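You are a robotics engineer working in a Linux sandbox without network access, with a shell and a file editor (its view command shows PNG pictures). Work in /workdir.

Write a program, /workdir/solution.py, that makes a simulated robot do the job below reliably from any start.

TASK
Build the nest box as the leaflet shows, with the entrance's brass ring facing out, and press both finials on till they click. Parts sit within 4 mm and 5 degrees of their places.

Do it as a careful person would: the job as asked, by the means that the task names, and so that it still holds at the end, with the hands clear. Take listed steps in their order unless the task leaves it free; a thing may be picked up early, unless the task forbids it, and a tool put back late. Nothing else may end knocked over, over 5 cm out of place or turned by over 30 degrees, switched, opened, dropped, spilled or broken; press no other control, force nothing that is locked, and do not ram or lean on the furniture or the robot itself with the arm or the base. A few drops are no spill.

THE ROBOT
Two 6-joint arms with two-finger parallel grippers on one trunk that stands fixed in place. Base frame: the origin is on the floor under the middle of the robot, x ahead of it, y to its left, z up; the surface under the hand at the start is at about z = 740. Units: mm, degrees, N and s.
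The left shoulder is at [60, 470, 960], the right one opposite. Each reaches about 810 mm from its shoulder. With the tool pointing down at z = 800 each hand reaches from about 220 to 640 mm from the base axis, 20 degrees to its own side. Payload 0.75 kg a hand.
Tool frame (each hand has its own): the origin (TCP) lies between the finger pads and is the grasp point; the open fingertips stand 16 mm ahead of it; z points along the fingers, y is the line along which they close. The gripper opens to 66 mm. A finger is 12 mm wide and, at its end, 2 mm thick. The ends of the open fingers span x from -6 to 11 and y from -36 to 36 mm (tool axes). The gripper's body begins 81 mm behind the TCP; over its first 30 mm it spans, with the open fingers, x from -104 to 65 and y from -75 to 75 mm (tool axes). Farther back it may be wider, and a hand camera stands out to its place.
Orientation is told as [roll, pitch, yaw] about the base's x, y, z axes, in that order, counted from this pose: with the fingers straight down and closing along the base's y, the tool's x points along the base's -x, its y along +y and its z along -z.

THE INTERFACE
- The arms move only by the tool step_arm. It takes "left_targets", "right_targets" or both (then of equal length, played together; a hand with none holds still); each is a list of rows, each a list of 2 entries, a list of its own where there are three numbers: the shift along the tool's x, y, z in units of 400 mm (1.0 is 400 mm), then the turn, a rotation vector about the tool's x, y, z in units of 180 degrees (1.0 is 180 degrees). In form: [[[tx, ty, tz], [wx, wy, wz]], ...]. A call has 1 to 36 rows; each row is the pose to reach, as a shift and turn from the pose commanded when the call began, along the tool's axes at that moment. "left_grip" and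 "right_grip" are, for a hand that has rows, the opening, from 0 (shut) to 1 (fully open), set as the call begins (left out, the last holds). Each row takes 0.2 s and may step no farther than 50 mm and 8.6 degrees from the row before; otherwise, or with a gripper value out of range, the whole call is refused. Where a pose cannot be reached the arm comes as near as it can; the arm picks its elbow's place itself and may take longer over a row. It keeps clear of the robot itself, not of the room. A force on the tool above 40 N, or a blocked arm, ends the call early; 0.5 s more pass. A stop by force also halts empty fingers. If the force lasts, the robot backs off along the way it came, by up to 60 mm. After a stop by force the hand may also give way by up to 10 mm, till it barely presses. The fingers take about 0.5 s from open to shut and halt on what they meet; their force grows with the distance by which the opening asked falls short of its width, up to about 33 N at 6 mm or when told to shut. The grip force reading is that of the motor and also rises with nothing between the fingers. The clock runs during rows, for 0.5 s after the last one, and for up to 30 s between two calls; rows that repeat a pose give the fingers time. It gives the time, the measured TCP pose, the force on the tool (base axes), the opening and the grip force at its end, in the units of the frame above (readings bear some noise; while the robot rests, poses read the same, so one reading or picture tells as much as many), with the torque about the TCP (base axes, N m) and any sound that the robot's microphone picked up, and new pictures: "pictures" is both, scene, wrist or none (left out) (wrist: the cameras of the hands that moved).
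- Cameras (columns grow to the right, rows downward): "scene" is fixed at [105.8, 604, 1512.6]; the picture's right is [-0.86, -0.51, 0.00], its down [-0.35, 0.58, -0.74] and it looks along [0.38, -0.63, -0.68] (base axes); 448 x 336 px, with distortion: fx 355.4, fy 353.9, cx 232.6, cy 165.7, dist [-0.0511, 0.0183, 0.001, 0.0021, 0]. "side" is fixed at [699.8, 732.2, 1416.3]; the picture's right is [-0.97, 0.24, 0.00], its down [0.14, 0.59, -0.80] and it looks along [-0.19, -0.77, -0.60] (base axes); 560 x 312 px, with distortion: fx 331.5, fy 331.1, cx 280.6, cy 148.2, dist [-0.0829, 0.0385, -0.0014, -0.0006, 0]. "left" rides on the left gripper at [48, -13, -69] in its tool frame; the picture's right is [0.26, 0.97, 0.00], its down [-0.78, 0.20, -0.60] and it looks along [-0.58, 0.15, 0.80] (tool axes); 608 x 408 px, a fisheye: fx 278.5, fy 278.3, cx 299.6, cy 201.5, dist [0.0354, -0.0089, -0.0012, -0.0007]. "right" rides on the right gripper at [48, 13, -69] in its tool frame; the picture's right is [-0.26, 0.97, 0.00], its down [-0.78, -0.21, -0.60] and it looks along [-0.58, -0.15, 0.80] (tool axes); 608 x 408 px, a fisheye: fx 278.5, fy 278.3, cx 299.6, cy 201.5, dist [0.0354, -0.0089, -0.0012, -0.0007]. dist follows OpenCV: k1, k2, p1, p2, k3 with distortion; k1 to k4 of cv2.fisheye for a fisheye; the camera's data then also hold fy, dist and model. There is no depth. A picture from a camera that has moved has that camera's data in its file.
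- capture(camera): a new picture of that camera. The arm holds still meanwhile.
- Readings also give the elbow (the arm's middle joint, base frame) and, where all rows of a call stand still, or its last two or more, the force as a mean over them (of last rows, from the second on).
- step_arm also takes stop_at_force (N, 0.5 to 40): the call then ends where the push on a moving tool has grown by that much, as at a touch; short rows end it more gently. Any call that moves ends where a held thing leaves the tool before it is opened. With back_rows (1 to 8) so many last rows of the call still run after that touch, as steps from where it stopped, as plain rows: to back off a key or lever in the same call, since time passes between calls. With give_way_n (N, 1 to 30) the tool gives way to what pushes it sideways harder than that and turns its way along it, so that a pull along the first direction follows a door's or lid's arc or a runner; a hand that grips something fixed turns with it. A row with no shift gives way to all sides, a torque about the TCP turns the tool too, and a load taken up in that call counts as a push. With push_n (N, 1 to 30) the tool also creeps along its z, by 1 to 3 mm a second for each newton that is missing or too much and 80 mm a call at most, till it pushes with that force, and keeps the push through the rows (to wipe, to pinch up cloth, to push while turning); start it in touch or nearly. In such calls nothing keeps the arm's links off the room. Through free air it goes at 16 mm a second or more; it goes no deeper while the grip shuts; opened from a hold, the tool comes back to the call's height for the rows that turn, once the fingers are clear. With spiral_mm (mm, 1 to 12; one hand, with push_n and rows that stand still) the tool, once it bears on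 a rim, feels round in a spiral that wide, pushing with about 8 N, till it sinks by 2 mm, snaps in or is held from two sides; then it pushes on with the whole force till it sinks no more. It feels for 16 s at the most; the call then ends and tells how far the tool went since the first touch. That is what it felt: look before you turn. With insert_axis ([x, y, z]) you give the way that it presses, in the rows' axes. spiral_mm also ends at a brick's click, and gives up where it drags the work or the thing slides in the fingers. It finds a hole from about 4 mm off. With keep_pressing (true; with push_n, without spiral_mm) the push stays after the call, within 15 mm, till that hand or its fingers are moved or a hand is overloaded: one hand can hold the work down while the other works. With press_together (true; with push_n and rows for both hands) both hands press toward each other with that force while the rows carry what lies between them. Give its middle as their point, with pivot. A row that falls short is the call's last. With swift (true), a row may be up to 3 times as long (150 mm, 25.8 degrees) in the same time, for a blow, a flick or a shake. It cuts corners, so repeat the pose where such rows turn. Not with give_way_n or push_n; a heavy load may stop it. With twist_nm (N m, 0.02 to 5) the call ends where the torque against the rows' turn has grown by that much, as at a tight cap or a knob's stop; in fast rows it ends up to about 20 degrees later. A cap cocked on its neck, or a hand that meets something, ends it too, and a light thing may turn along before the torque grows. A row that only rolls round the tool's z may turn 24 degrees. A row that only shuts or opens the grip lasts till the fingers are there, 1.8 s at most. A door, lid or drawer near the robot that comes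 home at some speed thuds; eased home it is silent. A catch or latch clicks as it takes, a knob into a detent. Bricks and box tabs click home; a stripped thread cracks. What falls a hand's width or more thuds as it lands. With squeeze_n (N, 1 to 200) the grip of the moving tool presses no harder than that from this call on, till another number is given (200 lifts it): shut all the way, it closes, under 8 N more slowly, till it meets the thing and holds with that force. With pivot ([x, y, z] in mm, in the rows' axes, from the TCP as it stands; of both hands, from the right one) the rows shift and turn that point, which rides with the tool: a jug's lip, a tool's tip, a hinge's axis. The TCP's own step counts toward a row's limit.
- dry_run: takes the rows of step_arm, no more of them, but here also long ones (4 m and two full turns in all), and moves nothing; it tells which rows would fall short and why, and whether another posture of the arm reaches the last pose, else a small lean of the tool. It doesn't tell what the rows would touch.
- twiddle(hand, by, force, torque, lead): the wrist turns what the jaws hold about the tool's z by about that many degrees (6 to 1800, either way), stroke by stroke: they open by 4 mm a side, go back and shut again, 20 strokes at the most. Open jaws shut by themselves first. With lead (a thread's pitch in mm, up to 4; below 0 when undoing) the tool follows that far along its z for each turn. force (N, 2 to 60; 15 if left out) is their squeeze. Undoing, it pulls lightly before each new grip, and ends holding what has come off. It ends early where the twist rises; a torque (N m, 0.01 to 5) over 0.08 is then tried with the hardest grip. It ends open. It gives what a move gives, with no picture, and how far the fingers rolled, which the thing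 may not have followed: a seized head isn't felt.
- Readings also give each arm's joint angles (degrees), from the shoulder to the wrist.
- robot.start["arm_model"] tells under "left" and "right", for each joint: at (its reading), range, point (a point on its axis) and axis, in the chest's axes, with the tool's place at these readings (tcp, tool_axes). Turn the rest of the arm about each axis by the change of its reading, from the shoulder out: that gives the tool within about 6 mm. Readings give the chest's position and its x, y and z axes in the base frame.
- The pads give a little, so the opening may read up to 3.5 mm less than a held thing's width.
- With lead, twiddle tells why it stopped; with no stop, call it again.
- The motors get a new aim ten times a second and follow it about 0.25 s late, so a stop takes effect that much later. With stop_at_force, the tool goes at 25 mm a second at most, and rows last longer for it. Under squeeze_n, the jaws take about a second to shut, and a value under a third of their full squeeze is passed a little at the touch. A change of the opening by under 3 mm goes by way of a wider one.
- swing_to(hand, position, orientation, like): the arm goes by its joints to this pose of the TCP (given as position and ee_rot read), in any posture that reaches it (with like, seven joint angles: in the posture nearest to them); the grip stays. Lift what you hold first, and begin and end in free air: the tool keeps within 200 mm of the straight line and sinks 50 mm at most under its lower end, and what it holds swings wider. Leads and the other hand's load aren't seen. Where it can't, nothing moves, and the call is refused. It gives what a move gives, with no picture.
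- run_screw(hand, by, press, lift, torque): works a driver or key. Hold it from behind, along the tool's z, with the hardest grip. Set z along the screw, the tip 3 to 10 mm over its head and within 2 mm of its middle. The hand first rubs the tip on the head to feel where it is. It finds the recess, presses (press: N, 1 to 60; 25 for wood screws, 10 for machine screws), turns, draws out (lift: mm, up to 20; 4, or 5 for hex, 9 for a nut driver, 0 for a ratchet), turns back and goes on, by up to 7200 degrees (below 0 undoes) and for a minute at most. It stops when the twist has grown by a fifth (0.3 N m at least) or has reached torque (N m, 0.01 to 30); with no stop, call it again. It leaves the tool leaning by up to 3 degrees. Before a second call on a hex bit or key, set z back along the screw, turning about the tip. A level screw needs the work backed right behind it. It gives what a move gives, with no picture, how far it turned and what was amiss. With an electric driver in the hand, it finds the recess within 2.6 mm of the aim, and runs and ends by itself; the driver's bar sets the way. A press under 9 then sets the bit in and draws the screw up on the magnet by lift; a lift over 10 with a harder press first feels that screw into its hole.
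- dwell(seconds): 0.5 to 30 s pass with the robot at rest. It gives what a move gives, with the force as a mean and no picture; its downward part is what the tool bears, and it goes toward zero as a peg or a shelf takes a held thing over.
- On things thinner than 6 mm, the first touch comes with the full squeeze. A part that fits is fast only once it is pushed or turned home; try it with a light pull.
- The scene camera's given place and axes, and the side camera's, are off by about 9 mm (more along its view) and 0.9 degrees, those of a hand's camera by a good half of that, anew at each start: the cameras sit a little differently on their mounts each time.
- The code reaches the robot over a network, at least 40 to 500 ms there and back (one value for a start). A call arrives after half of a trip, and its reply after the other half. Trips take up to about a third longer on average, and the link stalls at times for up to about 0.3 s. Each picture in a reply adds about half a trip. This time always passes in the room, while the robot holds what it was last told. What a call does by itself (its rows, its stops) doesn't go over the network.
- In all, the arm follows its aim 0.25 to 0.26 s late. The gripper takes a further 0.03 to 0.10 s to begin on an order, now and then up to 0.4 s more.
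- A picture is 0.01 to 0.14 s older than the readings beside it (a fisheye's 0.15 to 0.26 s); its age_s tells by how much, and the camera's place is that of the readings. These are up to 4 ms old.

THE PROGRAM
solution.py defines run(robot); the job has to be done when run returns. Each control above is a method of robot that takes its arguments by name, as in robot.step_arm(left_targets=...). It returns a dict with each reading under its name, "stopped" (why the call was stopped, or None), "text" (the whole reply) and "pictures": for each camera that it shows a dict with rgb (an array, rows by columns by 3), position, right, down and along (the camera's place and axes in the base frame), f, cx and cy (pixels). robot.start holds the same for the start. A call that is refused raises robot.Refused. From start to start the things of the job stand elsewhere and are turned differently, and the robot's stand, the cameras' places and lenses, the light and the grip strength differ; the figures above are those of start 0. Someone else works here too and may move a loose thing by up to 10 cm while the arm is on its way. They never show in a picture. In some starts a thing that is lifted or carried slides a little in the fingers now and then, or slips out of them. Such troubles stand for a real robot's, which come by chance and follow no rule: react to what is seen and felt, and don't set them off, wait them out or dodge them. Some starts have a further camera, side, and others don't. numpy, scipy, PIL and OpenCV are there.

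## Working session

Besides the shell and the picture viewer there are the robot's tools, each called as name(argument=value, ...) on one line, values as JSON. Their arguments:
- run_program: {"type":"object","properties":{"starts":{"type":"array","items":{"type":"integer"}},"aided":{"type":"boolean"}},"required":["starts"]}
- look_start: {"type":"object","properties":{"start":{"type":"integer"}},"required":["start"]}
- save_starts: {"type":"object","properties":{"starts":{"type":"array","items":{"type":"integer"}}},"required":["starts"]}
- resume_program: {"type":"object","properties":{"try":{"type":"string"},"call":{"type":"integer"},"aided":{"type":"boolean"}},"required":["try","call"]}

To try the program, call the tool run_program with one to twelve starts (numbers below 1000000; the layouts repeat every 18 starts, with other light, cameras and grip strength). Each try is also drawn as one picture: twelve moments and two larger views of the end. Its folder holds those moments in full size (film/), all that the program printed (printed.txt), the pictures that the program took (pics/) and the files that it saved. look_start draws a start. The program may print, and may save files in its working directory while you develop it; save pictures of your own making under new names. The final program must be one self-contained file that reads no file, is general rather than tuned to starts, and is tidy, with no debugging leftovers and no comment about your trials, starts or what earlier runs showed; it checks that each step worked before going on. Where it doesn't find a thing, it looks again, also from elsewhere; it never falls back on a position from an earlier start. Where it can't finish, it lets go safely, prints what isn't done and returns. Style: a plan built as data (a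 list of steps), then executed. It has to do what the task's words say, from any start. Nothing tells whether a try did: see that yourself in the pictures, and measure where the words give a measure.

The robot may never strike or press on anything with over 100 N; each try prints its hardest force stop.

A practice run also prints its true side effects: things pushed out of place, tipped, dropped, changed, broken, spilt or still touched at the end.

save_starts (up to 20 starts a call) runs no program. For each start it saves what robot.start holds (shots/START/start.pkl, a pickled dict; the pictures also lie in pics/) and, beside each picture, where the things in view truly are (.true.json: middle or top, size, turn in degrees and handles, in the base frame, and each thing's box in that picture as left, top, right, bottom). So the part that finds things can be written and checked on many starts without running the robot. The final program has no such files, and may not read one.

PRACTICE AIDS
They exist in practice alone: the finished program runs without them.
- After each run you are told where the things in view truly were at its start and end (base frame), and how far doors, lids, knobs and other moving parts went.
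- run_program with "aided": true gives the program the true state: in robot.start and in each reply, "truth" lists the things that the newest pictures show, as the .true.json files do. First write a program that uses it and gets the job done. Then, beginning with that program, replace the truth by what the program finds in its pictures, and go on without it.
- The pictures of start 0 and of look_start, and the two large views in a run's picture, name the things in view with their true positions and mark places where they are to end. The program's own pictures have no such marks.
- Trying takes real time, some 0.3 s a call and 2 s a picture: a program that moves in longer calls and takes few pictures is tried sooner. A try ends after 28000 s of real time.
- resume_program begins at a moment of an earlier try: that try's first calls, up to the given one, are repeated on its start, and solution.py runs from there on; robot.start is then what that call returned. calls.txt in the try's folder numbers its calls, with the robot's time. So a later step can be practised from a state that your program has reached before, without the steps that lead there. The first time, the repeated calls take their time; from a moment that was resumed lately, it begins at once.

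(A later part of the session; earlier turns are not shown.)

```bash
cd /workdir && cat src/a_head.py src/b_shape.py src/c_kin.py
```

```text
"""Builds the nest box. Lengths are in mm, angles in degrees, poses are 4 x 4 matrices."""
import collections
import contextlib
import itertools
import math

import cv2
import numpy as np
from scipy.spatial import ConvexHull, cKDTree

TABLE, OPEN = 740.0, 66.0
DOWN = np.diag([-1.0, 1.0, -1.0])
X, Y, UP = np.eye(3)


class Trouble(Exception):
    """A step did not work out."""


class Hopeless(Trouble):
    """A step did not work out, and another try would not help."""


# ---------------------------------------------------------------- geometry

def norm(v):
    return np.linalg.norm(v, axis=-1)


def unit(v):
    v = np.asarray(v, float)
    return v / (norm(v)[..., None] + 1e-12)


def turn(vector):
    return cv2.Rodrigues(np.radians(np.asarray(vector, float)))[0]


def turn_of(R):
    return np.degrees(cv2.Rodrigues(np.ascontiguousarray(R[:3, :3]))[0].ravel())


def rx(angle):
    c, s = math.cos(math.radians(angle)), math.sin(math.radians(angle))
    return np.array([[1, 0, 0], [0, c, -s], [0, s, c]])


def ry(angle):
    c, s = math.cos(math.radians(angle)), math.sin(math.radians(angle))
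    return np.array([[c, 0, s], [0, 1, 0], [-s, 0, c]])


def rz(angle):
    c, s = math.cos(math.radians(angle)), math.sin(math.radians(angle))
    return np.array([[c, -s, 0], [s, c, 0], [0, 0, 1]])


def pose(place=(0, 0, 0), R=None):
    T = np.eye(4)
    T[:3, 3] = place
    if R is not None:
        T[:3, :3] = R
    return T


def inv(T):
    return pose(-T[:3, :3].T @ T[:3, 3], T[:3, :3].T)


def apply(T, points):
    return np.asarray(points, float) @ T[:3, :3].T + T[:3, 3]


def shifted(T, by):
    return pose(by) @ T


def nudge(twist):
    return pose(twist[:3], turn(twist[3:]))


def twist_of(T):
    return np.concatenate([T[:3, 3], turn_of(T)])


def adjoint(T):
    """Takes a small twist from the frame T to the frame that T is given in."""
    A = np.zeros((6, 6))
    A[:3, :3] = A[3:, 3:] = T[:3, :3]
    A[:3, 3:] = np.radians(np.cross(T[:3, 3], T[:3, :3].T).T)
    return A


def blend(A, B, part):
    return pose(A[:3, 3] + part * (B[:3, 3] - A[:3, 3]), A[:3, :3] @ turn(part * turn_of(inv(A) @ B)))


def yaw_of(T):
    return math.degrees(math.atan2(T[1, 0], T[0, 0]))


def tilt_of(T):
    return math.degrees(math.acos(min(1.0, T[2, 2])))


def circle(centre, axis, radius, count):
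    axis = unit(axis)
    u = unit(np.cross(axis, [1, 0, 0] if abs(axis[0]) < 0.9 else [0, 1, 0]))
    angle = np.arange(count)[:, None] * 2 * math.pi / count
    return np.asarray(centre, float) + radius * (np.cos(angle) * u + np.sin(angle) * np.cross(axis, u))


# ---------------------------------------------------------------- shapes

class Shape:
    """Convex solids, which hide and collide, with the sharp edges and turned profiles that a camera sees."""

    def __init__(self, pale=False):
        self.hulls, self.lines, self.turned, self.pale = [], [], [], pale

    def solid(self, corners):
        self.hulls.append(np.asarray(corners, float))
        return self

    def path(self, points, closed=True):
        points = np.asarray(points, float)
        self.lines += list(zip(points, np.roll(points, -1, 0)))[:None if closed else -1]
        return self

    def prism(self, outline, low, high, axes=(0, 1, 2), solid=True, edges=True, upright=None):
        ends = np.zeros((2, len(outline), 3))
        ends[:, :, list(axes[:2])] = outline
        ends[:, :, axes[2]] = [[low], [high]]
        if solid:
            self.solid(np.vstack(ends))
        if edges:
            self.path(ends[0]).path(ends[1])
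            self.lines += [(ends[0, i], ends[1, i]) for i in upright or range(len(outline))]
        return self

    def box(self, low, high, **how):
        outline = [(low[0], low[1]), (high[0], low[1]), (high[0], high[1]), (low[0], high[1])]
        return self.prism(outline, low[2], high[2], **how)

    def ring(self, centre, axis, radius, count=12):
        return self.path(circle(centre, axis, radius / math.cos(math.pi / count / 1.2), count))

    def lathe(self, origin, axis, profile, rims=()):
        origin, axis = np.asarray(origin, float), unit(axis)
        for (r0, h0), (r1, h1) in zip(profile, profile[1:]):
            if h1 != h0:
                self.turned.append((origin + axis * h0, origin + axis * h1, r0, r1))
                self.solid(np.vstack([circle(origin + axis * h, axis, r, 8) for r, h in ((r0, h0), (r1, h1))]))
        for i in rims:
            self.ring(origin + axis * profile[i][1], axis, profile[i][0])
        return self

    def join(self, other, T):
        self.hulls += [apply(T, corners) for corners in other.hulls]
        self.lines += list(apply(T, other.lines))
        return self

    def finish(self, spacing=9.0):
        planes, skin = [], []
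        for corners in self.hulls:
            hull = ConvexHull(corners)
            planes.append(hull.equations[np.unique(hull.equations.round(4), axis=0, return_index=True)[1]])
            for i, j in zip(*np.nonzero(hull.neighbors > np.arange(len(hull.neighbors))[:, None])):
                if hull.equations[i, :3] @ hull.equations[hull.neighbors[i, j], :3] < 0.99:
                    a, b = corners[np.delete(hull.simplices[i], j)]
                    skin.append(np.linspace(a, b, 2 + int(norm(b - a) / spacing)))
        skin = np.vstack(skin)
        self.skin = skin[np.unique((skin / 3).round(), axis=0, return_index=True)[1]]
        self.planes = np.vstack(planes)
        self.first = np.cumsum([0] + [len(p) for p in planes])[:-1]
        self.corners = np.vstack(self.hulls)
        self.low, self.high = self.corners.min(0), self.corners.max(0)
        self.middle, self.radius = (self.low + self.high) / 2, norm(self.high - self.low) / 2
        self.lines = np.array(self.lines).reshape(-1, 2, 3)
        return self

    def edges(self, eye):
        """The sharp edges, and the outlines of the turned pieces as seen from eye."""
        lines = [self.lines]
        for a, b, r0, r1 in self.turned:
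            axis = unit(b - a)
            up = (eye - a) @ axis
            out = eye - a - up * axis
            cos = (r0 + (r1 - r0) / norm(b - a) * up) / (norm(out) + 1e-9)
            for sign in (-1, 1):
                n = unit(out) * cos + sign * np.cross(axis, unit(out)) * math.sqrt(max(0.0, 1 - cos * cos))
                lines.append([[a + r0 * n, b + r1 * n]] if abs(cos) < 0.98 else [[a, a]])
        return np.vstack(lines)

    def outline(self, eye, step):
        """Points on the edges, step radians apart, with their tangents and the number of their edge."""
        lines = self.edges(eye)
        span = lines[:, 1] - lines[:, 0]
        length = norm(span)
        count = np.maximum(1, np.round(length / (step * norm(lines.mean(1) - eye)))).astype(int) * (length > 0.1)
        edge = np.repeat(np.arange(len(lines)), count)
        part = (np.arange(len(edge)) - (np.cumsum(count) - count)[edge] + 0.5) / count[edge]
        return lines[edge, 0] + span[edge] * part[:, None], unit(span[edge]), edge

    def clearness(self, eye, points, tangents):
        """How plainly each edge point shows: a pale shape's lengthwise edges hardly do unless they bound it."""
        if not self.pale:
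            return np.ones(len(points))
        beyond, aside = eye + 2 * (points - eye), 2 * unit(np.cross(points - eye, tangents))
        inner = self.hides(eye, beyond + aside) & self.hides(eye, beyond - aside)
        return np.where(inner & (np.abs(tangents[:, 0]) > 0.999), 0.1, 1.0)

    def hides(self, eye, points, margin=-0.25):
        """Which of the points lie behind this shape."""
        ray = points - eye
        ray[np.abs(ray) < 1e-9] = 1e-9
        a, b = (self.low - 1 - abs(margin) - eye) / ray, (self.high + 1 + abs(margin) - eye) / ray
        near = np.minimum(a, b).max(1).clip(0) < np.maximum(a, b).min(1).clip(None, 1)
        if near.any():
            rate = ray[near] @ self.planes[:, :3].T
            rate[np.abs(rate) < 1e-9] = 1e-9
            t = (margin - self.planes[:, :3] @ eye - self.planes[:, 3]) / rate
            enter = np.maximum.reduceat(np.where(rate < 0, t, 0.0), self.first, axis=1)
            leave = np.minimum.reduceat(np.where(rate > 0, t, 1.0), self.first, axis=1)
            near[near] = (enter.clip(0) < leave.clip(None, 1)).any(1)
        return near

    def gap(self, points, within=30.0):
        """About how far the nearest of the points lies outside this shape, up to within."""
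        outside = np.maximum(self.low - points, points - self.high).max(1)
        near = outside < within
        if not near.any():
            return within
        heights = np.maximum.reduceat(points[near] @ self.planes[:, :3].T + self.planes[:, 3], self.first, axis=1)
        return min(within, np.maximum(heights.min(1), outside[near]).min())


def cut_corners(half_x, low, high, cut):
    return [(cut - half_x, low), (half_x - cut, low), (half_x, low + cut), (half_x, high - cut),
            (half_x - cut, high), (cut - half_x, high), (-half_x, high - cut), (-half_x, low + cut)]


PITCH = 56.0
CORNERS = [(PITCH, PITCH), (-PITCH, PITCH), (-PITCH, -PITCH), (PITCH, -PITCH)]


def floor_shape():
    shape = Shape().prism(cut_corners(80, -80, 80, 4), 0, 18)
    for x, y in CORNERS:
        shape.path([(x + u, y + v, 18) for u, v in ((8, 8), (8, -8), (-8, -8), (-8, 8))])
    return shape


def post_shape():
    """The origin is at the shoulder; the grooves face +x and +y."""
    w, d = 4.3, 8.0
    outline = [(-14, -14), (14, -14), (14, -w), (d, -w), (d, w), (14, w),
               (14, 14), (w, 14), (w, d), (-w, d), (-w, 14), (-14, 14)]
    shape = Shape().prism(outline, 0, 140, solid=False, upright=[0, 1, 2, 5, 6, 7, 10, 11])
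    for high in ((d, d), (14, -w), (-w, 14)):
        shape.box((-14, -14, 0), (*high, 140), edges=False)
    shape.box((w, w, 0), (14, 14, 140), edges=False).box((-7.7, -7.7, -16), (7.7, 7.7, 0), edges=False)
    for x, y in itertools.product((-7.7, 7.7), repeat=2):
        shape.path([(x, y, 0), (x, y, -14)], False)
    return shape.lathe((0, 0, 140), UP, [(3.9, 0), (3.9, 9.5), (2.2, 12)], rims=[0])


def wall_shape(entrance):
    """The brass ring is on the -y face."""
    shape = Shape().prism(cut_corners(47.5, 0, 139, 1.5), -4, 4, axes=(0, 2, 1), upright=[1, 2, 3, 4, 5, 6, 7, 0])
    if entrance:
        shape.ring((0, -4.3, 102), (0, 1, 0), 25.3, 24)
        for y in (-4, 4):
            shape.ring((0, y, 102), (0, 1, 0), 13.5, 16).ring((0, y, 60), (0, 1, 0), 3.9)
    return shape


def gable_shape():
    shape = Shape().prism([(-70, 0), (70, 0), (70, 16), (15, 71), (-15, 71), (-70, 16)], -12, 12, axes=(0, 2, 1))
    shape.lathe((0, 0, 71), UP, [(3.85, 0), (3.85, 29), (2.6, 32)], rims=[0])
    for side in (1, -1):
        shape.lathe((side * 53.9, 0, 32.1), (side, 0, 1), [(3.8, 0), (3.8, 12), (2, 15)], rims=[0])
    return shape


ROOF_HOLE = 55.0


def roof_shape():
    shape = Shape().box((-88, -5, 0), (88, 5, 110))
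    for x, y in itertools.product((-PITCH, PITCH), (-5, 5)):
        shape.ring((x, y, ROOF_HOLE), (0, 1, 0), 4)
    return shape


def ridge_shape():
    outline = [(-14, 0), (14, 0), (23, 9.2), (23, 12.8), (14, 22), (-14, 22), (-23, 12.8), (-23, 9.2)]
    shape = Shape(pale=True).prism(outline, -88, 88, axes=(1, 2, 0))
    return shape.ring((-PITCH, 0, 22), UP, 3.9).ring((PITCH, 0, 22), UP, 3.9)


def finger_shape(side):
    """A finger whose tip lies at y = 0."""
    def mirrored(points):
        return np.array(points, float) * [1, side, 1]
    tip = [(8, 0.2, 15.5), (-2, 0.2, 15.5), (8, 1.9, 15.5), (-2, 1.9, 15.5)]
    shape = Shape().solid(mirrored(tip + [(-27.1, 7.1, -55), (19.2, 6, -40), (19.2, 25.8, -40), (-24, 20, -55),
                                          (15, 7, -55), (15, 27, -55)]))
    shape.solid(mirrored(np.vstack([circle((19.9, y, -49.4), (0, 1, 0), 8, 8) for y in (6, 27)])))
    shape.solid(mirrored(list(itertools.product((-20, 22), (8, 30), (-82, -55)))))
    return shape.path(mirrored([(-19.6, 5.0, -34), tip[1], tip[0]]), False).path(
        mirrored([tip[2], (16.7, 20.4, -27.5)]), False)


def palm_shape():
    shape = Shape().box((-32, -62, -135), (32, 62, -81), edges=False)
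    shape.box((-104, -30, -140), (-30, 30, -81), edges=False).box((30, -32, -105), (65, 32, -72), edges=False)
    return shape.box((-35, -35, -235), (35, 35, -135), edges=False)


SHAPES = {name: shape.finish() for name, shape in {
    'floor': floor_shape(), 'post': post_shape(), 'wall': wall_shape(False), 'entrance': wall_shape(True),
    'gable': gable_shape(), 'roof': roof_shape(), 'ridge': ridge_shape(),
    'finial': Shape().lathe((0, 0, 0), UP, [(10.6, 0), (10.6, 11.5), (6, 13.7), (11.7, 20.7), (9.9, 27.9), (0.5, 33)],
                            rims=[0, 1, 3, 4]),
    'perch': Shape().lathe((0, 0, 0), (-1, 0, 0), [(2.4, -16), (3.6, -14), (3.6, 0), (6.6, 0), (6.6, 30), (5.1, 34)],
                           rims=[0, 3, 5]),
    'post rack': Shape().box((-125, -25, 0), (125, 25, 20)),
    'wall rack': Shape().box((-55, -96, 0), (55, 96, 28)),
    'roof rack': Shape().box((-60, -47, 0), (60, 47, 28)),
    'leaflet': Shape().prism([(-80, 0), (120, 0), (80, 270), (72, 270)], -220, 220, axes=(0, 2, 1), edges=False),
    'finger+': finger_shape(1), 'finger-': finger_shape(-1), 'palm': palm_shape(),
    'link': Shape().box((-28, -28, -20), (28, 28, 310), edges=False),
}.items()}


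# ---------------------------------------------------------------- the arms' geometry

UPPER, BEND, FORE, HAND = math.hypot(300, 60), math.degrees(math.atan2(60, 300)), 300.0, 199.8
LOWEST = np.array([-170.0, -95.0, 36.0, -165.0, 16.0, -168.0])
HIGHEST = np.array([170.0, 67.0, 170.0, 165.0, 121.0, 168.0])
LEVER = np.array([9.0, 9.0, 7.0, 3.0, 3.5, 1.5])
ARM_DOUBT = np.array([3, 3, 2, 0.3, 0.3, 0.3] + [1.5, 1.2, 1.2, 2, 2, 2] + [0.25] * 3 + [4, 4, 4, 0.3, 0.3, 0.3]
                     + [0.45, 0.45, 0.45, 0.1, 0.1, 0.1])
BASE, ZERO, SAG, MOUNT, WOBBLE = slice(0, 6), slice(6, 12), slice(12, 15), slice(15, 21), slice(21, 27)


class Arm:
    """Joint angles are those of the motors; error holds what parts the true hand and its camera from them."""

    def __init__(self, name, start, first):
        self.name, self.side = name, -1.0 if name == 'left' else 1.0
        self.shoulder = np.array([60.0, -470.0 * self.side, 960.0])
        self.slot = slice(first, first + len(ARM_DOUBT))
        self.error = np.zeros(len(ARM_DOUBT))
        self.lens = inv(self.read_pose(start)) @ camera_pose(start['pictures'][name])
        self.read(start)
        self.held = self.grip = None
        self.command, self.heading = self.q.copy(), np.zeros(6)
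        self.table_tone = np.log([115.0, 118.0, 108.0])

    def read_pose(self, reply):
        roll, pitch, yaw = reply[self.name + '_ee_rot']
        return pose(reply[self.name + '_position'], rz(yaw) @ ry(pitch) @ rx(roll) @ DOWN)

    def read(self, reply):
        read = np.array(reply[self.name + '_joint angles'])[[0, 1, 3, 4, 5, 6]]
        q = self.solve_plain(self.read_pose(reply))
        self.q = q if (np.abs(q - read) < 1.5).all() else read
        self.width = reply[self.name + '_gripper_width']
        self.force = np.array(reply.get(self.name + '_mean force', reply[self.name + '_force']))

    def chain(self, q):
        """The joints' places and axes, and the tool's pose, for a flawless arm."""
        A = rz(self.side * q[0])
        elbow = self.shoulder + A @ ry(q[1] + BEND)[:, 2] * UPPER
        B = A @ ry(q[1] + q[2])
        wrist = elbow + B[:, 2] * FORE
        C = B @ rz(self.side * q[3]) @ ry(q[4])
        places = np.array([self.shoulder, self.shoulder, elbow, wrist, wrist, wrist])
        axes = np.array([self.side * UP, A[:, 1], A[:, 1], self.side * B[:, 2], C[:, 1], self.side * C[:, 2]])
        return places, axes, pose(wrist + C[:, 2] * HAND, C @ rz(self.side * q[5]))

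    def solve_plain(self, T):
        """The joint angles of a flawless arm for one pose or many; not a number where out of reach."""
        w = T[..., :3, 3] - HAND * T[..., :3, 2] - self.shoulder
        d = norm(w)
        d = np.where((d > 50) & (d < UPPER + FORE - 0.5), d, np.nan)
        heading, lean = np.arctan2(w[..., 1], w[..., 0]), np.arccos(w[..., 2] / d)
        upper = lean - np.arccos((UPPER ** 2 + d * d - FORE ** 2) / (2 * UPPER * d)) - math.radians(BEND)
        fore = lean + np.arccos((FORE ** 2 + d * d - UPPER ** 2) / (2 * FORE * d))
        c, s, cf, sf = (f(angle)[..., None] for angle in (heading, fore) for f in (np.cos, np.sin))
        out, y = c * T[..., 0, :3] + s * T[..., 1, :3], c * T[..., 1, :3] - s * T[..., 0, :3]
        x, z = cf * out - sf * T[..., 2, :3], sf * out + cf * T[..., 2, :3]
        q = [self.side * heading, upper, fore - upper, self.side * np.arctan2(y[..., 2], x[..., 2]),
             np.arccos(z[..., 2].clip(-1, 1)), self.side * np.arctan2(z[..., 1], -z[..., 0])]
        return np.degrees(np.stack(q, -1))

    @staticmethod
    def loads(q):
        """How much the arm's weight bends each of three joints."""
        q = np.radians(q)
        upper, fore = np.sin(q[..., 1] + math.radians(BEND)), np.sin(q[..., 1] + q[..., 2])
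        hand = np.sin(q[..., 1] + q[..., 2] + q[..., 4])
        L = np.zeros(q.shape + (3,))
        L[..., 1, 0], L[..., 2, 1], L[..., 4, 2] = 0.8 * upper + 0.5 * fore + 0.1 * hand, fore + 0.2 * hand, hand
        return L

    def offsets(self, q):
        return self.error[ZERO] + self.loads(q) @ self.error[SAG]

    def stand(self):
        return pose(self.shoulder) @ nudge(self.error[BASE]) @ pose(-self.shoulder)

    def tool(self, q=None):
        q = self.q if q is None else q
        return self.stand() @ self.chain(q + self.offsets(q))[2] @ nudge(self.error[WOBBLE])

    def mount(self):
        return self.lens @ nudge(self.error[MOUNT])

    def camera(self, q=None):
        return self.tool(q) @ self.mount()

    def solve_all(self, T):
        """The motor angles that truly bring the tool to each pose."""
        q = self.solve_plain(inv(self.stand()) @ T @ inv(nudge(self.error[WOBBLE])))
        return q - self.offsets(q)

    def solve(self, T, spare=0.0):
        q = self.solve_all(T)
        return q if ((q >= LOWEST + spare) & (q <= HIGHEST - spare)).all() else None

    @staticmethod
    def outreach(q):
        """How far the wrist is from the shoulder's upright axis; close to it the arm may flip over."""
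        return UPPER * np.sin(np.radians(q[..., 1] + BEND)) + FORE * np.sin(np.radians(q[..., 1] + q[..., 2]))

    def strain(self, T):
        """For each pose, a price that rises near the joints' limits and is endless past them."""
        q = self.solve_all(T)
        room = np.minimum(q - LOWEST, HIGHEST - q)
        price = (1 - room / [20, 10, 28, 25, 18, 25]).clip(0) ** 2 @ [10, 10, 10, 10, 6, 10] + np.abs(q[..., 3]) / 90
        return np.where((room > 2).all(-1) & (self.outreach(q) > 100), price, np.inf)

    def rates(self, q, about):
        """How a degree of each joint shifts the point about and turns the tool, in the base's axes."""
        places, axes, _ = self.chain(q + self.offsets(q))
        return np.vstack([np.radians(np.cross(axes, about - places)).T, axes.T])

    def sway(self, size):
        """How the tool's twist in the base frame follows from the state."""
        J = np.zeros((6, size))
        own = J[:, self.slot]
        own[:, BASE], own[:, ZERO] = adjoint(pose(self.shoulder)), self.rates(self.q, np.zeros(3))
        own[:, SAG], own[:, WOBBLE] = own[:, ZERO] @ self.loads(self.q), adjoint(self.tool())
        return J

    def hand(self, T, width):
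        return [(SHAPES['finger+'], T @ pose((0, width / 2, 0))), (SHAPES['finger-'], T @ pose((0, -width / 2, 0))),
                (SHAPES['palm'], T)]

    def links(self, q):
        places, axes, _ = self.chain(q + self.offsets(q))
        along = unit(np.diff(places[1:4], axis=0))
        return [(SHAPES['link'], pose(p, np.array([np.cross(axes[1], z), axes[1], z]).T))
                for p, z in zip(places[1:3], along)]

    def bulk(self, q, width):
        return self.hand(self.tool(q), width) + self.links(q)


def aim(place, heading, tilt=0.0, roll=0.0):
    """A tool pose whose fingers lean from straight down toward heading; roll 180 puts the camera on top."""
    return pose(place, rz(heading) @ ry(-tilt) @ DOWN @ rz(roll))
```

```bash
cd /workdir && cat src/i_grips.py src/k_plan.py
```

```text
# ---------------------------------------------------------------- grips and places


class Grip:
    """The tool's pose in a part's frame. A loose grip will only do to bring the part nearer."""

    def __init__(self, T, width, price, loose, spare):
        self.T, self.width, self.price, self.loose = T, width, price, loose
        self.open, self.loosed = min(OPEN, width + spare), width + 8


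def pinches(point, closing, ahead, tilts, width, price=0.0, loose=False, spare=16):
    grips = []
    for tilt, y in itertools.product(tilts, (closing, -closing)):
        z = turn(closing * tilt) @ ahead
        T = pose(point, np.array([np.cross(y, z), y, z]).T) @ pose(-PAD)
        grips.append(Grip(T, width, price + (tilt / 40) ** 2, loose, spare))
    return grips


def around(point, tilts, width, **how):
    return [g for yaw in range(0, 360, 15) for g in pinches(point, rz(yaw) @ Y, -UP, tilts, width, **how)]


TILTS = (0, 12, -12, 24, -24, 36, -36, 48, -48, 60, -60, 72, -72)
WALL_GRIPS = [g for x, z in itertools.product((0, 12, -12, 24, -24), (110, 119, 129))
              for g in pinches((x, 0, z), Y, -UP, TILTS, 8, (x / 16) ** 2 + ((z - 110) / 11) ** 2)]
WALL_GRIPS += [g for x in (36, -36) for g in pinches((x, 0, 119), Y, -UP, TILTS, 8, 2, loose=True)]
POST_GRIPS = [g for closing, z in itertools.product((X, Y), (106, 72, 128))
              for g in pinches((0, 0, z), closing, -UP, TILTS, 28, abs(z - 106) / 12, loose=z > 110)]
POST_GRIPS += [g for closing, z in itertools.product((X, Y), (40, 65))
               for g in pinches((0, 0, z), closing, -UP, (75, -75, 90, -90, 110, -110), 28, 2, loose=True)]
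GRIPS = {
    'post': POST_GRIPS, 'wall': WALL_GRIPS, 'entrance': WALL_GRIPS,
    'gable': pinches((0, 0, 42), Y, -UP, TILTS, 24) + around((0, 0, 84), (20, 40, 60), 7.7, price=3, loose=True),
    'roof': [g for end, inset in itertools.product((1, -1), (5, 14, 24))
             for g in pinches((0, 0, 55 + end * (55 - inset)), Y, -end * UP, TILTS, 10, 2 - inset / 12)],
    'ridge': [g for x, z in itertools.product((0, 20, -20, 40, -40, 65, -65), (10.5, 13))
              for g in pinches((x, 0, z), Y, -UP, TILTS, 46, (x / 22) ** 2 + (z - 10.5) / 2, loose=abs(x) > 30)],
    'finial': around((0, 0, 13), (0, 15, 30, 45, 60), 22) + around((0, 0, 22), (35, 70), 23, price=4, loose=True),
    'perch': pinches((-19, 0, 4), Y, -UP, (-14, -24, -36), 13.2)
    + pinches((-19, 0, 4), Y, -UP, (0, 18, 36, -50), 13.2, loose=True)
    + pinches((-15, 0, 4), Y, -UP, TILTS, 13.2, 5, loose=True, spare=8)
    + pinches((-9, 0, 4), X, -UP, TILTS, 50, 6, loose=True, spare=12),
    'floor': [g for quarter, y in itertools.product(range(0, 360, 90), (PITCH, -PITCH))
              for g in pinches(rz(quarter) @ [72, y, 18], rz(quarter) @ X, -UP, (0, 12, -12, 24, -24), 16, spare=8)],
}
GRIPS = {kind: [g for g in grips if gap_between(SHAPES['palm'], g.T, SHAPES[kind], np.eye(4), 12) > 10]
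         for kind, grips in GRIPS.items()}
HALF_TURN = [np.eye(4), pose(R=rz(180))]
SAME = {
    'floor': [np.eye(4)], 'post': [np.eye(4)], 'entrance': [np.eye(4)], 'wall': HALF_TURN, 'gable': HALF_TURN,
    'ridge': HALF_TURN, 'roof': HALF_TURN + [pose((0, 0, 110), rx(180)) @ T for T in HALF_TURN],
    'finial': [pose(R=rz(a)) for a in range(0, 360, 15)], 'perch': [pose(R=rx(a)) for a in range(0, 360, 15)],
}


class Place:
    """Where a part sits in the floor board's frame. It goes in along axis by depth; its points meet parts of the
    kind onto. It is pressed home with the forces, and may be let go while it is short of its seat by slack."""

    def __init__(self, kind, T, axis, depth, points, onto, forces=(4, 7), slack=3.2):
        self.kind, self.T, self.axis, self.depth, self.onto = kind, T, unit(axis), depth, onto
        self.forces, self.slack, self.level = forces, slack, axis[2] == 0
        self.mouth = apply(T, points) - self.axis * depth

    def at(self, out):
        return shifted(self.T, -self.axis * out)

    def frame(self, world):
        """The floor board's pose, bent to suit where the mating parts truly stand."""
        floor = world.of_kind('floor')[0]
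        mates = [body for body in world.of_kind(self.onto) if body.home is not None]
        if not mates:
            return floor.pose()
        mates = [min(mates, key=lambda body: norm(apply(body.home, body.shape.middle) - p)) for p in self.mouth]
        found = np.array([apply(mate.local @ inv(mate.home), p) for mate, p in zip(mates, self.mouth)])
        R = turn(np.degrees(np.cross(unit(self.mouth[-1] - self.mouth[0]), unit(found[-1] - found[0]))))
        return floor.pose() @ pose(found.mean(0), R) @ pose(-self.mouth.mean(0))


class Berth(Place):
    """The slot in a rack that a part came from."""

    def __init__(self, kind, rack, T):
        points = [(0, 0, -16)] if kind == 'post' else [(46, 0, 0), (-46, 0, 0)]
        super().__init__(kind, T, -UP, 16 if kind == 'post' else 20, points, None)
        self.rack = rack

    def frame(self, world):
        return self.rack.pose()


def post_place(x, y):
    return Place('post', pose((x * PITCH, y * PITCH, 18), rz(math.degrees(math.atan2(y, x)) + 135)), -UP, 16,
                 [(0, 0, -16)], None)


def wall_place(kind, yaw):
    return Place(kind, pose(R=rz(yaw)) @ pose((0, -PITCH, 18)), -UP, 140, [(46, 0, 0), (-46, 0, 0)], 'post')


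def gable_place(x):
    return Place('gable', pose((x * PITCH, 0, 158), rz(90)), -UP, 12, [(PITCH, 0, 0), (-PITCH, 0, 0)], 'post')


def roof_place(y):
    out, up = unit([0, y, 1]), unit([0, -y, 1])
    T = pose([0, y * 53.9, 190.1] + 5 * out - 55 * up, np.array([np.cross(out, up), out, up]).T)
    return Place('roof', T, -out, 15, [(PITCH, -5, 55), (-PITCH, -5, 55)], 'gable')


def finial_place(x):
    return Place('finial', pose((x * PITCH, 0, 251)), -UP, 10, [(0, 0, 0)], 'gable', (6, 10, 15, 21, 28))


PERCH_PLACE = Place('perch', pose((-60, 0, 78)), X, 16, [(16, 0, 0)], 'entrance', (2.5, 3.5))
RIDGE_PLACE = Place('ridge', pose((0, 0, 229)), -UP, 32, [(PITCH, 0, 0), (-PITCH, 0, 0)], 'gable', slack=7)
HOUSE = Shape().box((-95, -80, 0), (80, 80, 160), edges=False).prism(
    [(-100, 150), (100, 150), (0, 270)], -88, 88, axes=(1, 2, 0), edges=False).finish(15)
REACH_BACK, LIFT, HOVER = 50.0, 40.0, 4.5


def backed(T, part=1.0):
    """Where the hand waits before it takes the grip T, and where it goes after letting go."""
    T = np.array(T)
    way = unit(0.6 * (UP - T[..., 2:3, 1] * T[..., :3, 1]) - T[..., :3, 2])
    T[..., :3, 3] += part * REACH_BACK * way
    return T


class Station:
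    """Where a hand takes or leaves a part. Each of the ways is a row of the part's poses that ends at rest. With a
    site, the hand also keeps clear of the house that is to stand there."""

    def __init__(self, world, part, ways, tight=False, site=None):
        self.world, self.part, self.ways, self.tight, self.site = world, part, np.array(ways), tight, site
        self.grips, self.known, self.rooms = GRIPS[part.kind], {}, {}
        tools = self.ways[:, ::-1, None] @ np.array([grip.T for grip in self.grips])
        self.tools = np.concatenate([tools, backed(tools[:, :1], 0.4), backed(tools[:, :1])], 1)
        self.price = {arm: arm.strain(self.tools).max(1) for arm in world.arms}

    def room(self, arm):
        if arm not in self.rooms:
            planned = [] if self.site is None else [(HOUSE, self.site, 0.0)]
            self.rooms[arm] = Room(self.world, arm, [self.part], (), planned)
        return self.rooms[arm]

    def fits(self, arm, T, width):
        room, hand = self.room(arm), arm.hand(T, width)
        if self.tight and self.part.kind == 'roof':
            # The lower finger stays against the board as the hand opens, and may just brush the other board.
            hand = arm.hand(T, 5.0)
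        return room.gap(hand[:2], 2.0, 0.8) >= 0.8 and room.gap(hand[2:] + arm.links(arm.solve(T)), 9.0, 8.0) >= 8

    def free(self, arm, way, number):
        """Whether the arm and its hand are clear of everything with this grip."""
        if (arm, way, number) not in self.known:
            grip = self.grips[number]
            width = grip.loosed if self.tight else grip.open
            self.known[arm, way, number] = all(self.fits(arm, T, width) for T in self.tools[way, :, number])
        return self.known[arm, way, number]


def resting(world, part, T, site=None):
    return Station(world, part, [[shifted(T, UP * LIFT) @ same, T @ same] for same in SAME[part.kind]], site=site)


def seat(world, part, place, frame):
    outs = (place.depth + HOVER + RUN, place.depth / 2, 0)
    return Station(world, part, [[frame @ place.at(out) @ same for out in outs] for same in SAME[part.kind]], True)


Move = collections.namedtuple('Move', 'price part arm grip way')


def firm(arm, grip):
    return not grip.loose


def anyhow(arm, grip):
    return True


def prices(source, target, allowed):
    return np.array([source.price[arm][0] + target.price[arm]
                     + [grip.price if allowed(arm, grip) else np.inf for grip in source.grips]
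                     for arm in source.world.arms])


def moves(source, target, allowed=firm, limit=1000):
    """Yields the moves from source to target in one grip, the best first; at most limit of them are tested."""
    total = prices(source, target, allowed)
    order = np.argsort(total, None)[:np.isfinite(total).sum()]
    for side, way, number in np.transpose(np.unravel_index(order, total.shape)).tolist():
        arm = source.world.arms[side]
        limit -= source.known.get((arm, 0, number), True)
        if limit < 0:
            return
        if source.free(arm, 0, number) and target.free(arm, way, number):
            yield Move(total[side, way, number], source.part, arm, source.grips[number], way)


def cheapest(*arguments):
    return next(moves(*arguments), None)


def arms_apart(T, *both):
    """Whether the arms of two moves keep clear of each other while both grip the part at T."""
    ours, theirs = (move.arm.bulk(move.arm.solve(T @ move.grip.T), move.grip.open) for move in both)
    return all(gap_between(*a, *b, 21) > 20 for a, b in itertools.product(ours, theirs))


def passing(source, target, allowed):
    """The price, the two moves and the pose in the air by which a part goes from one hand to the other."""
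    world, part, options = source.world, source.part, []
    leans = [90 * X, -90 * X] if part.kind == 'roof' else [0 * X]
    if tilt_of(part.pose()) > 45:
        leans += [angle * unit(np.cross(part.pose()[2, :3], UP)) for angle in (40, 80)]
    for x, z, lean, yaw in itertools.product((300, 370), (900, 980, 1060), leans, range(0, 360, 30)):
        T = pose((x, 0, z), rz(yaw) @ turn(lean)) @ pose(-part.shape.middle)
        if source.room(world.arms[0]).gap([(part.shape, T)]) > 25:
            air = Station(world, part, [[T]])
            least = prices(source, air, anyhow).min((1, 2))[::-1] + prices(air, target, allowed).min((1, 2))
            options.append((least.min(), world.arms[1 - least.argmin()], air, T))
    best = (math.inf, None, None, None)
    for least, giver, air, T in sorted(options, key=lambda option: option[0]):
        if least + 2 >= best[0]:
            break
        takes = moves(air, target, lambda arm, grip: arm is not giver and allowed(arm, grip), 150)
        for second in itertools.islice(takes, 6):
            gives = moves(source, air, lambda arm, grip: arm is giver
                          and norm(apply(grip.T, PAD) - apply(second.grip.T, PAD)) > 34, 60)
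            first = next((move for move in gives if arms_apart(T, move, second)), None)
            if first and first.price + second.price < best[0]:
                best = (first.price + second.price, first, second, T)
    return best


# ---------------------------------------------------------------- room on the table

SITE, SITE_YAW = np.array([365.0, 45.0]), -5.0


def on_table(world, outline, margin):
    return depth_in(world.table, outline).min() >= margin


def site_for(world):
    """Where both arms can work on the floor board, with its mortises over the table and nothing fixed in its way."""
    floor, best = world.of_kind('floor')[0], (math.inf, None)
    outlines = [footprint(body.shape, body.pose()) for body in world.of_kind('leaflet', *RACKS)]
    yaw = max(SITE_YAW, yaw_of(floor.pose()) - 25)
    for x, y in itertools.product(range(330, 500, 5), range(-60, 121, 5)):
        T = pose((x, y, TABLE), rz(yaw))
        if on_table(world, apply(T, np.pad(CORNERS, ((0, 0), (0, 1)))), 8):
            there, swept = footprint(floor.shape, T), footprint(floor.shape, floor.pose(), T)
            price = (((x, y) - SITE) ** 2 / [600, 400]).sum()
            price += sum(max(0.0, 25 - apart(outline, there)) ** 2 / 30 + 100 * (apart(outline, swept) < 0)
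                         for outline in outlines)
            best = min(best, (price, T), key=lambda option: option[0])
    if best[1] is None:
        raise Trouble('no room on the table to build')
    return best[1]


def in_way(world, part, site, swept):
    """Whether a loose part lies where the floor board has to pass, or too near the site to be taken later."""
    outline = footprint(part.shape, part.pose())
    if apart(outline, swept) < 12:
        return True
    if apart(outline, footprint(HOUSE, site)) > 90:
        return False
    later = resting(world, part, part.pose(), site)
    move = cheapest(later, later, anyhow)
    return move is None or move.price > 6


def free_spots(world, part, area):
    """Poses on the table where the part would lie clear of the area and of all else, the handiest first."""
    others = [footprint(body.shape, body.pose()) for body in world.bodies if body is not part] + [area]
    yaws = {'finial': [0], 'perch': [-40, -10, 20]}.get(part.kind, range(0, 180, 30))
    spots = []
    for x, y, yaw in itertools.product(range(250, 641, 30), range(-570, 631, 30), yaws):
        T = pose((x, y, TABLE - part.shape.low[2]), rz(yaw))
        outline = footprint(part.shape, T)
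        if math.hypot(x - 60, abs(y) - 470) < 640 and on_table(world, outline, 10):
            if all(apart(outline, other) > 22 for other in others):
                room = min(apart(outline, other) for other in others)
                spots.append((norm(T[:2, 3] - part.middle()[:2]) / 200 + 80 / room, T))
    return sorted(spots, key=lambda spot: spot[0])


def staging(world, part, place, frame, area):
    """The price, a move that sets the part down where it can well be taken for its place, and that spot."""
    source, target = resting(world, part, part.pose()), seat(world, part, place, frame)
    spots, rated, detour = free_spots(world, part, area), [], 12
    for price, T in spots[:80] + spots[80::1 + len(spots) // 160]:
        spot = resting(world, part, T, frame)
        least = price + prices(source, spot, anyhow).min() + min(detour, prices(spot, target, firm).min())
        rated.append((least, price, spot, T))
    best = (math.inf, None, None)
    for least, price, spot, T in sorted(rated, key=lambda option: option[0]):
        if least + 1 >= best[0]:
            break
        first = cheapest(source, spot, anyhow, 200)
        if first:
            second = cheapest(spot, target, firm, 200)
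            price += first.price + min(detour, second.price if second else detour)
            best = min(best, (price, first, T @ SAME[part.kind][first.way]), key=lambda option: option[0])
    return best




# ---------------------------------------------------------------- the plan

PLACES = [
    ('far right post', post_place(1, -1)), ('far left post', post_place(1, 1)),
    ('near right post', post_place(-1, -1)), ('near left post', post_place(-1, 1)),
    ('right wall', wall_place('wall', 0)), ('back wall', wall_place('wall', 90)),
    ('left wall', wall_place('wall', 180)), ('entrance wall', wall_place('entrance', -90)), ('perch', PERCH_PLACE),
    ('back gable', gable_place(1)), ('front gable', gable_place(-1)),
    ('left roof board', roof_place(1)), ('right roof board', roof_place(-1)), ('ridge bar', RIDGE_PLACE),
    ('back finial', finial_place(1)), ('front finial', finial_place(-1)),
]
PLAN = [
    ('find the parts', Builder.survey),
    ('bring the floor board within reach', Builder.prepare, [place for _, place in PLACES]),
    *[('fit the ' + name, Builder.fit, place) for name, place in PLACES],
    ('take the hands clear', Builder.retire),
]
TRIES = 6


def carry_out(builder, skill, *arguments):
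    for attempt in range(TRIES):
        try:
            if attempt:
                builder.recover()
            builder.find_lost()
            return skill(builder, *arguments)
        except (Trouble, builder.robot.Refused) as trouble:
            note('TROUBLE', trouble)
            if attempt == TRIES - 1 or isinstance(trouble, Hopeless):
                raise


def run(robot):
    builder = Builder(robot)
    for number, (_, *step) in enumerate(PLAN):
        try:
            carry_out(builder, *step)
        except Exception as trouble:
            note('GIVE UP', __import__('traceback').format_exc())
            builder.give_up()
            print('Stopped:', trouble)
            print('Not done:', '; '.join(step[0] for step in PLAN[number:]))
            return
        note('STEP', number)
    if builder.doubts:
        print('All parts are on, but:', '; '.join(builder.doubts))
    else:
        print('The nest box is built, and both finials have clicked.')
```

```bash
cd /workdir && sed -n 1,330p src/j_skills.py
```

```text
# ---------------------------------------------------------------- handling

class Handler(Scout):

    def hold_look(self, arm, *questions, slip=1.0):
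        """Measures anew how the part lies between the fingers."""
        part = arm.held
        self.world.let_slip(part, slip)
        self.audit(self.look(arm, slid(part), *questions))
        note('  held', part.fit, twist_of(part.local @ arm.grip.T), arm.width)

    def sight(self, arm, part, grip, width):
        """Brings the open hand before the part, and makes sure that it is where it was thought to be."""
        for _ in range(3 if part.carrier() else 1):
            planned = part.pose() @ grip.T
            self.reach(arm, [backed(planned), planned], width)
            self.audit(self.look(arm, *strayed(part)))
            note('  sighted', part.fit, part.marks.seen, miss_of(planned, part.pose() @ grip.T))
            if any(body.lost for body in self.world.bodies):
                break
            if part.fit > 0.45 and norm((part.pose() @ grip.T - planned)[:3, 3]) < 14:
                return
        else:
            part.lost = part.holder is None
        raise Trouble('things are not where they were')

    def take(self, arm, part, grip, tight=False):
        self.sight(arm, part, grip, grip.loosed if tight else grip.open)
        goal = part.pose() @ grip.T
        axis = unit(goal[:3, 3] - backed(goal)[:3, 3])
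        near = shifted(goal, -axis * (RUN + 12))
        self.glide(arm, near, trust=0.8)
        self.glide(arm, goal, 4, near, trust=0.6)
        for _ in range(4):
            across, along = stray(arm.tool(), goal, apply(goal, PAD), axis)
            note('  at grip', across, along)
            if across < 1.8 and abs(along) < 1.8:
                break
            self.run_up(arm, goal, axis, 0.6)
        self.close_on(arm, part, grip, max(across, abs(along)) < 5)

    def close_on(self, arm, part, grip, there=True):
        width = arm.width
        if there:
            self.grip(arm, 0)
        note('  width', arm.width, self.reply[arm.name + '_finger_force'])
        if not there or not self.gripped(arm, grip):
            self.let_go(arm, width)
            self.world.loosen(part, ON_TABLE * 3)
            part.lost = part.holder is None
            raise Trouble('the fingers did not get hold of the %s' % part.kind)
        off = twist_of(inv(grip.T) @ inv(part.pose()) @ arm.tool()) * [1, 0, 1, 0, 1, 0]
        local = inv(grip.T @ nudge(off))
        part.origin = (part.holder, part.local)
        self.world.put(part, local, [1.2, 0.3, 1.2, 1, 1.5, 1], arm, inv(local) @ pose(PAD))
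        arm.held, arm.grip = part, grip

    @staticmethod
    def gripped(arm, grip):
        return abs(arm.width + 1 - grip.width) < 3.5

    def let_go(self, arm, width, aside=0 * UP):
        arm.held = None
        self.glide(arm, shifted(arm.tool(), aside), width=width, rest=2, trust=0)
        self.glide(arm, backed(arm.tool()), 9)

    def lift(self, arm):
        self.glide(arm, shifted(arm.tool(), UP * LIFT), 7)
        before = arm.held.middle()[2]
        self.hold_look(arm)
        if before - arm.held.middle()[2] > 4:
            self.glide(arm, shifted(arm.tool(), UP * (before - arm.held.middle()[2])), 7)

    def carry(self, arm, *poses):
        self.reach(arm, [T @ inv(arm.held.local) for T in poses])
        self.hold_look(arm)

    def lower(self, arm, goal):
        """Lets the part down to the pose goal and lets go of it there."""
        world, part = self.world, arm.held
        self.carry(arm, shifted(goal, UP * LIFT), goal)
        self.glide(arm, shifted(goal, UP * 22) @ inv(part.local), 8)
        self.glide(arm, shifted(goal, -UP) @ inv(part.local), 3, trust=0)
        miss = miss_of(part.pose(), goal)
        note('  down', miss)
        if miss[2] < -3:
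            self.push(arm, -3 * UP, part.middle())
        self.relax(arm)
        miss *= [1, 1, 0, 0, 0, 1]
        world.lay(part, pose(goal[:3, 3] - miss[:3], turn(-miss[3:]) @ goal[:3, :3]))
        self.let_go(arm, arm.grip.open)
        self.audit(self.look(arm, shoved(part)))
        note('MOVED', part.fit, miss_of(part.pose(), goal))

    def set_down(self, move, goal):
        price, part, arm, grip, _ = move
        note('MOVE', part.kind, arm.name, price, grip.T[:3, 3], part.middle(), goal[:2, 3], yaw_of(goal))
        self.take(arm, part, grip)
        self.lift(arm)
        self.lower(arm, goal)

    def pass_on(self, first, second, T):
        """One hand takes a part and holds it out for the other."""
        note('PASS', first.arm.name, first.price, second.price, T[:3, 3], *[apply(m.grip.T, PAD) for m in (first, second)])
        part, giver = first.part, first.arm
        self.take(giver, part, first.grip)
        origin = part.origin
        self.lift(giver)
        self.park(second.arm)
        self.carry(giver, T)
        self.take(second.arm, part, second.grip)
        part.origin = origin
        self.let_go(giver, first.grip.open + 10)
        self.park(giver)

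    def drag(self, move, goal):
        world = self.world
        price, floor, arm, grip, _ = move
        note('DRAG', arm.name, price, grip.T[:3, 3])
        self.park(world.other(arm))
        self.take(arm, floor, grip)
        world.hand_over(floor, None)
        self.glide(arm, shifted(goal @ grip.T, UP * 2), 6, trust=0)
        self.relax(arm)
        there = arm.tool() @ inv(grip.T)
        world.put(floor, pose((*there[:2, 3], TABLE), rz(yaw_of(there))), ON_TABLE * [2, 2, 1, 1, 1, 8], None,
                  pose(grip.T[:3, 3]))
        self.let_go(arm, grip.loosed)
        self.audit(self.look(arm, shoved(floor)))
        note('floor', floor.fit, twist_of(floor.pose()), twist_of(goal))

    def find_lost(self):
        for body in self.world.bodies:
            if body.lost:
                self.relocate(body)

    def seek_dropped(self, part):
        """Looks for a part that has left the fingers: where it came from, and else below where it was last."""
        world, last = self.world, part.middle()
        world.put(part, part.origin[1], found_doubt(part.kind), part.origin[0])
        self.retire()
        self.inspect(part.middle(), shoved(part))
        if part.fit < 0.55:
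            if part.kind not in (*LOOSE, *TOPPLED):
                raise Hopeless('the %s has fallen flat and cannot be picked up' % part.kind)
            world.lay(part, pose((*last[:2], TABLE)))
            part.lost = True


# ---------------------------------------------------------------- putting together

TAP, LEAN = 8.5, 16.0


def leaning(place, side, angle, edge, height):
    """A wall's pose over its grooves when it leans to one side; edge and height tell where its lowest edge is."""
    return place.T @ pose((0, side * edge, place.depth + height), rx(-side * angle)) @ pose((0, -4 * side, 0))


class Fitting:
    """The work of putting the part that an arm holds into its place."""

    def __init__(self, builder, arm, base, place, same):
        self.builder, self.world, self.arm = builder, builder.world, arm
        self.base, self.place, self.same = base, place, same
        self.part, self.grip, self.helper = arm.held, arm.grip, self.world.other(arm)
        self.sights, self.runs = [], 0
        builder.sounds.clear()
        self.axis = builder.floor.pose()[:3, :3] @ place.axis
        self.start = place.at(place.depth)
        if place.depth > 100:
            self.side = min((1, -1), key=lambda side: arm.strain(self.tool(leaning(place, side, LEAN, 1, RUN))))
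            self.start = leaning(place, self.side, LEAN, 1, 0)

    def tool(self, T):
        """The tool's pose that puts the part at T in the floor board's frame."""
        return self.place.frame(self.world) @ T @ self.same @ inv(self.part.local)

    def goal(self):
        return self.place.frame(self.world) @ self.place.T @ self.same

    def mouth(self):
        return apply(self.place.frame(self.world), self.place.mouth)

    def off(self, T):
        return stray(self.arm.tool(), self.tool(T), self.mouth(), self.axis)

    def depth(self):
        return self.off(self.place.at(self.place.depth))[1]

    def state(self):
        return twist_of(inv(self.place.frame(self.world) @ self.place.T) @ self.part.pose() @ inv(self.same))

    def come(self, past, trust):
        self.builder.run_up(self.arm, self.tool(self.start), self.axis, trust, self.mouth().mean(0), past)

    def push(self, force):
        self.builder.push(self.arm, self.axis * force, self.mouth().mean(0))

    def jostle(self):
        """A level push or pull may have taken the whole house along."""
        self.world.jostle(self.base, slide=2.5 if self.place.level else 0.6)

    def course(self):
        """Poses of the tool all along the way that it will go."""
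        place = self.place
        tools = [self.tool(place.at(out)) for out in np.linspace(place.depth + RUN, 0, 2 + int(place.depth / 50))]
        return [shifted(self.tool(self.start), -self.axis * (HOVER + RUN))] + tools + [backed(tools[-1])]

    def view_cost(self, way):
        """The best view is a slanting one, and does not take a wall edge on."""
        edge_on = max(0.0, 0.35 - abs(way @ self.part.pose()[:3, 1])) if self.place.depth > 100 else 0
        return 60 * (abs(way @ self.axis - 0.6) + edge_on)

    def change_view(self, postures=None):
        self.builder.face(self.helper, self.mouth() - self.axis * 5, 170, self.view_cost, self.sights[-2:], postures)
        self.sights.append(unit(self.mouth().mean(0) - self.helper.camera()[:3, 3]))

    def watch(self, anew=False, slip=0.4, enough=0.85):
        """Looks at the part and its place with the other hand's camera, if need be from several sides; tells whether
        both could be made out."""
        builder, part = self.builder, self.part
        self.world.let_slip(part, slip)
        for elsewhere in (anew, True, True):
            if elsewhere:
                self.change_view([self.arm.q] + [builder.joints(self.arm, T) for T in self.course()])
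            builder.audit(builder.look(self.helper, slid(part, enough), shoved(self.base)))
            note('  watched', part.fit, self.world.clarity(self.base).fit, self.state(), self.sights[-1] if elsewhere else '')
            if min(part.fit, self.world.clarity(self.base).fit) > 0.55:
                return True
            if self.base.lost:
                break
        return False

    def make_sure(self, anew):
        if not self.watch(anew):
            self.base.lost |= self.base.kind == 'floor' and self.world.clarity(self.base).fit < 0.5
            raise Trouble('could not make out the %s at its place' % self.part.kind)

    def bring(self):
        """Takes the part to above its place, with room to spare in case it has slid down on the way."""
        builder, course = self.builder, self.course()
        above = shifted(course[0], 12 * UP - 10 * self.axis)
        builder.reach(self.arm, course if self.arm.solve(above) is None else [above] + course)
        builder.hold_look(self.arm, shoved(self.base))
        fit, seen, _, _ = self.world.clarity(self.base)
        if self.base.lost:
            builder.relocate(self.base)
            self.bring()
        elif self.part.fit < 0.6 or (seen > 60 and fit < 0.5):
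            self.make_sure(True)

    def hover(self, anew):
        self.come(-HOVER - 3, 0.8)
        self.make_sure(anew)
        for _ in range(4):
            self.come(-HOVER, 0.5)
            note('  hover', self.off(self.start))
            if self.off(self.start)[0] < (1.1 if self.place.level else 1.6):
                break

    def rock_in(self):
        """Dips the leaning wall's lowest edge into the grooves, draws it against their side and rights the wall."""
        arm, builder = self.arm, self.builder
        steps = [(LEAN, 1, h, 0) for h in (1.5, -1)] + [(LEAN, 1, -1.5, dip) for dip in (2, 4)]
        steps += [(LEAN, edge, -1.5, 4) for edge in (4, 7, 10, 13)]
        steps += [(LEAN * left, edge, h, 5) for left, edge, h in zip(
            np.linspace(0.9, 0, 10), (13, 12, 11, 10, 10, 9, 8, 7, 5, 4), np.linspace(-2, -7, 10))]
        lever = math.radians(norm((self.mouth().mean(0) - arm.shoulder)[:2]))
        path = [builder.joints(arm, self.tool(leaning(self.place, self.side, *step))) + [0, dip / lever, 0, 0, 0, 0]
                for *step, dip in steps]
        builder.follow(arm, path, trust=0)

    def enter(self):
        """Tries to start the part in its place; tells whether it went in."""
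        if self.place.depth > 100:
            self.rock_in()
        else:
            self.come(TAP, 0)
            if 1.2 < self.depth() < 5:
                note('  half', self.state())
                self.push(3 if self.place.level else 5)
        self.jostle()
        note('  felt', self.state())
        if (self.place.level or self.place.depth > 20) and self.depth() > 4:
            self.builder.hold_look(self.arm, slip=2)
            if not self.watch(enough=0.7) or not self.in_line(self.place.at(self.place.depth)):
                note('  tap', self.state(), 'beside')
                return False
        note('  tap', self.state(), 'IN' if self.depth() > 4.5 else '--')
        return self.depth() > 4.5

    def drive_home(self):
        """Takes the part the rest of the way; tells whether it sits."""
        arm, builder, depth = self.arm, self.builder, self.place.depth
        home, out = self.tool(self.place.T), depth - self.depth()
        while out > 0:
            step = min(out + 1, 32)
            builder.glide(arm, shifted(home, -self.axis * (out - step)), 5, shifted(home, -self.axis * out), trust=0)
            out -= step
            note('  in', out, self.state(), arm.force)
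            if depth - self.depth() - out > 9:
                break
        for force in self.place.forces:
            if self.clicked():
                break
            self.push(force)
            note('  push', force, self.state(), arm.force, arm.width)
            if self.place.kind != 'finial' and self.depth() > depth + 1.2 - self.place.slack:
                break
        builder.relax(arm)
        self.jostle()
        seen = self.watch(slip=1.5, enough=0.6)
        if not self.sits():
            self.builder.hold_look(self.arm, slip=2)
        note('  seated', self.state(), seen, self.sits())
        return self.clicked() or (seen and self.sits())

    def clicked(self):
        return self.place.kind == 'finial' and any('snap' in sound or 'click' in sound for sound in self.builder.sounds)

    def in_line(self, T):
        """The perch may be well off its line and yet in its hole, since it lifts the wall."""
        return self.off(T)[0] < (11 if self.place.level else 5)

    def sits(self):
        return self.in_line(self.place.T) and self.off(self.place.T)[1] > -self.place.slack
```

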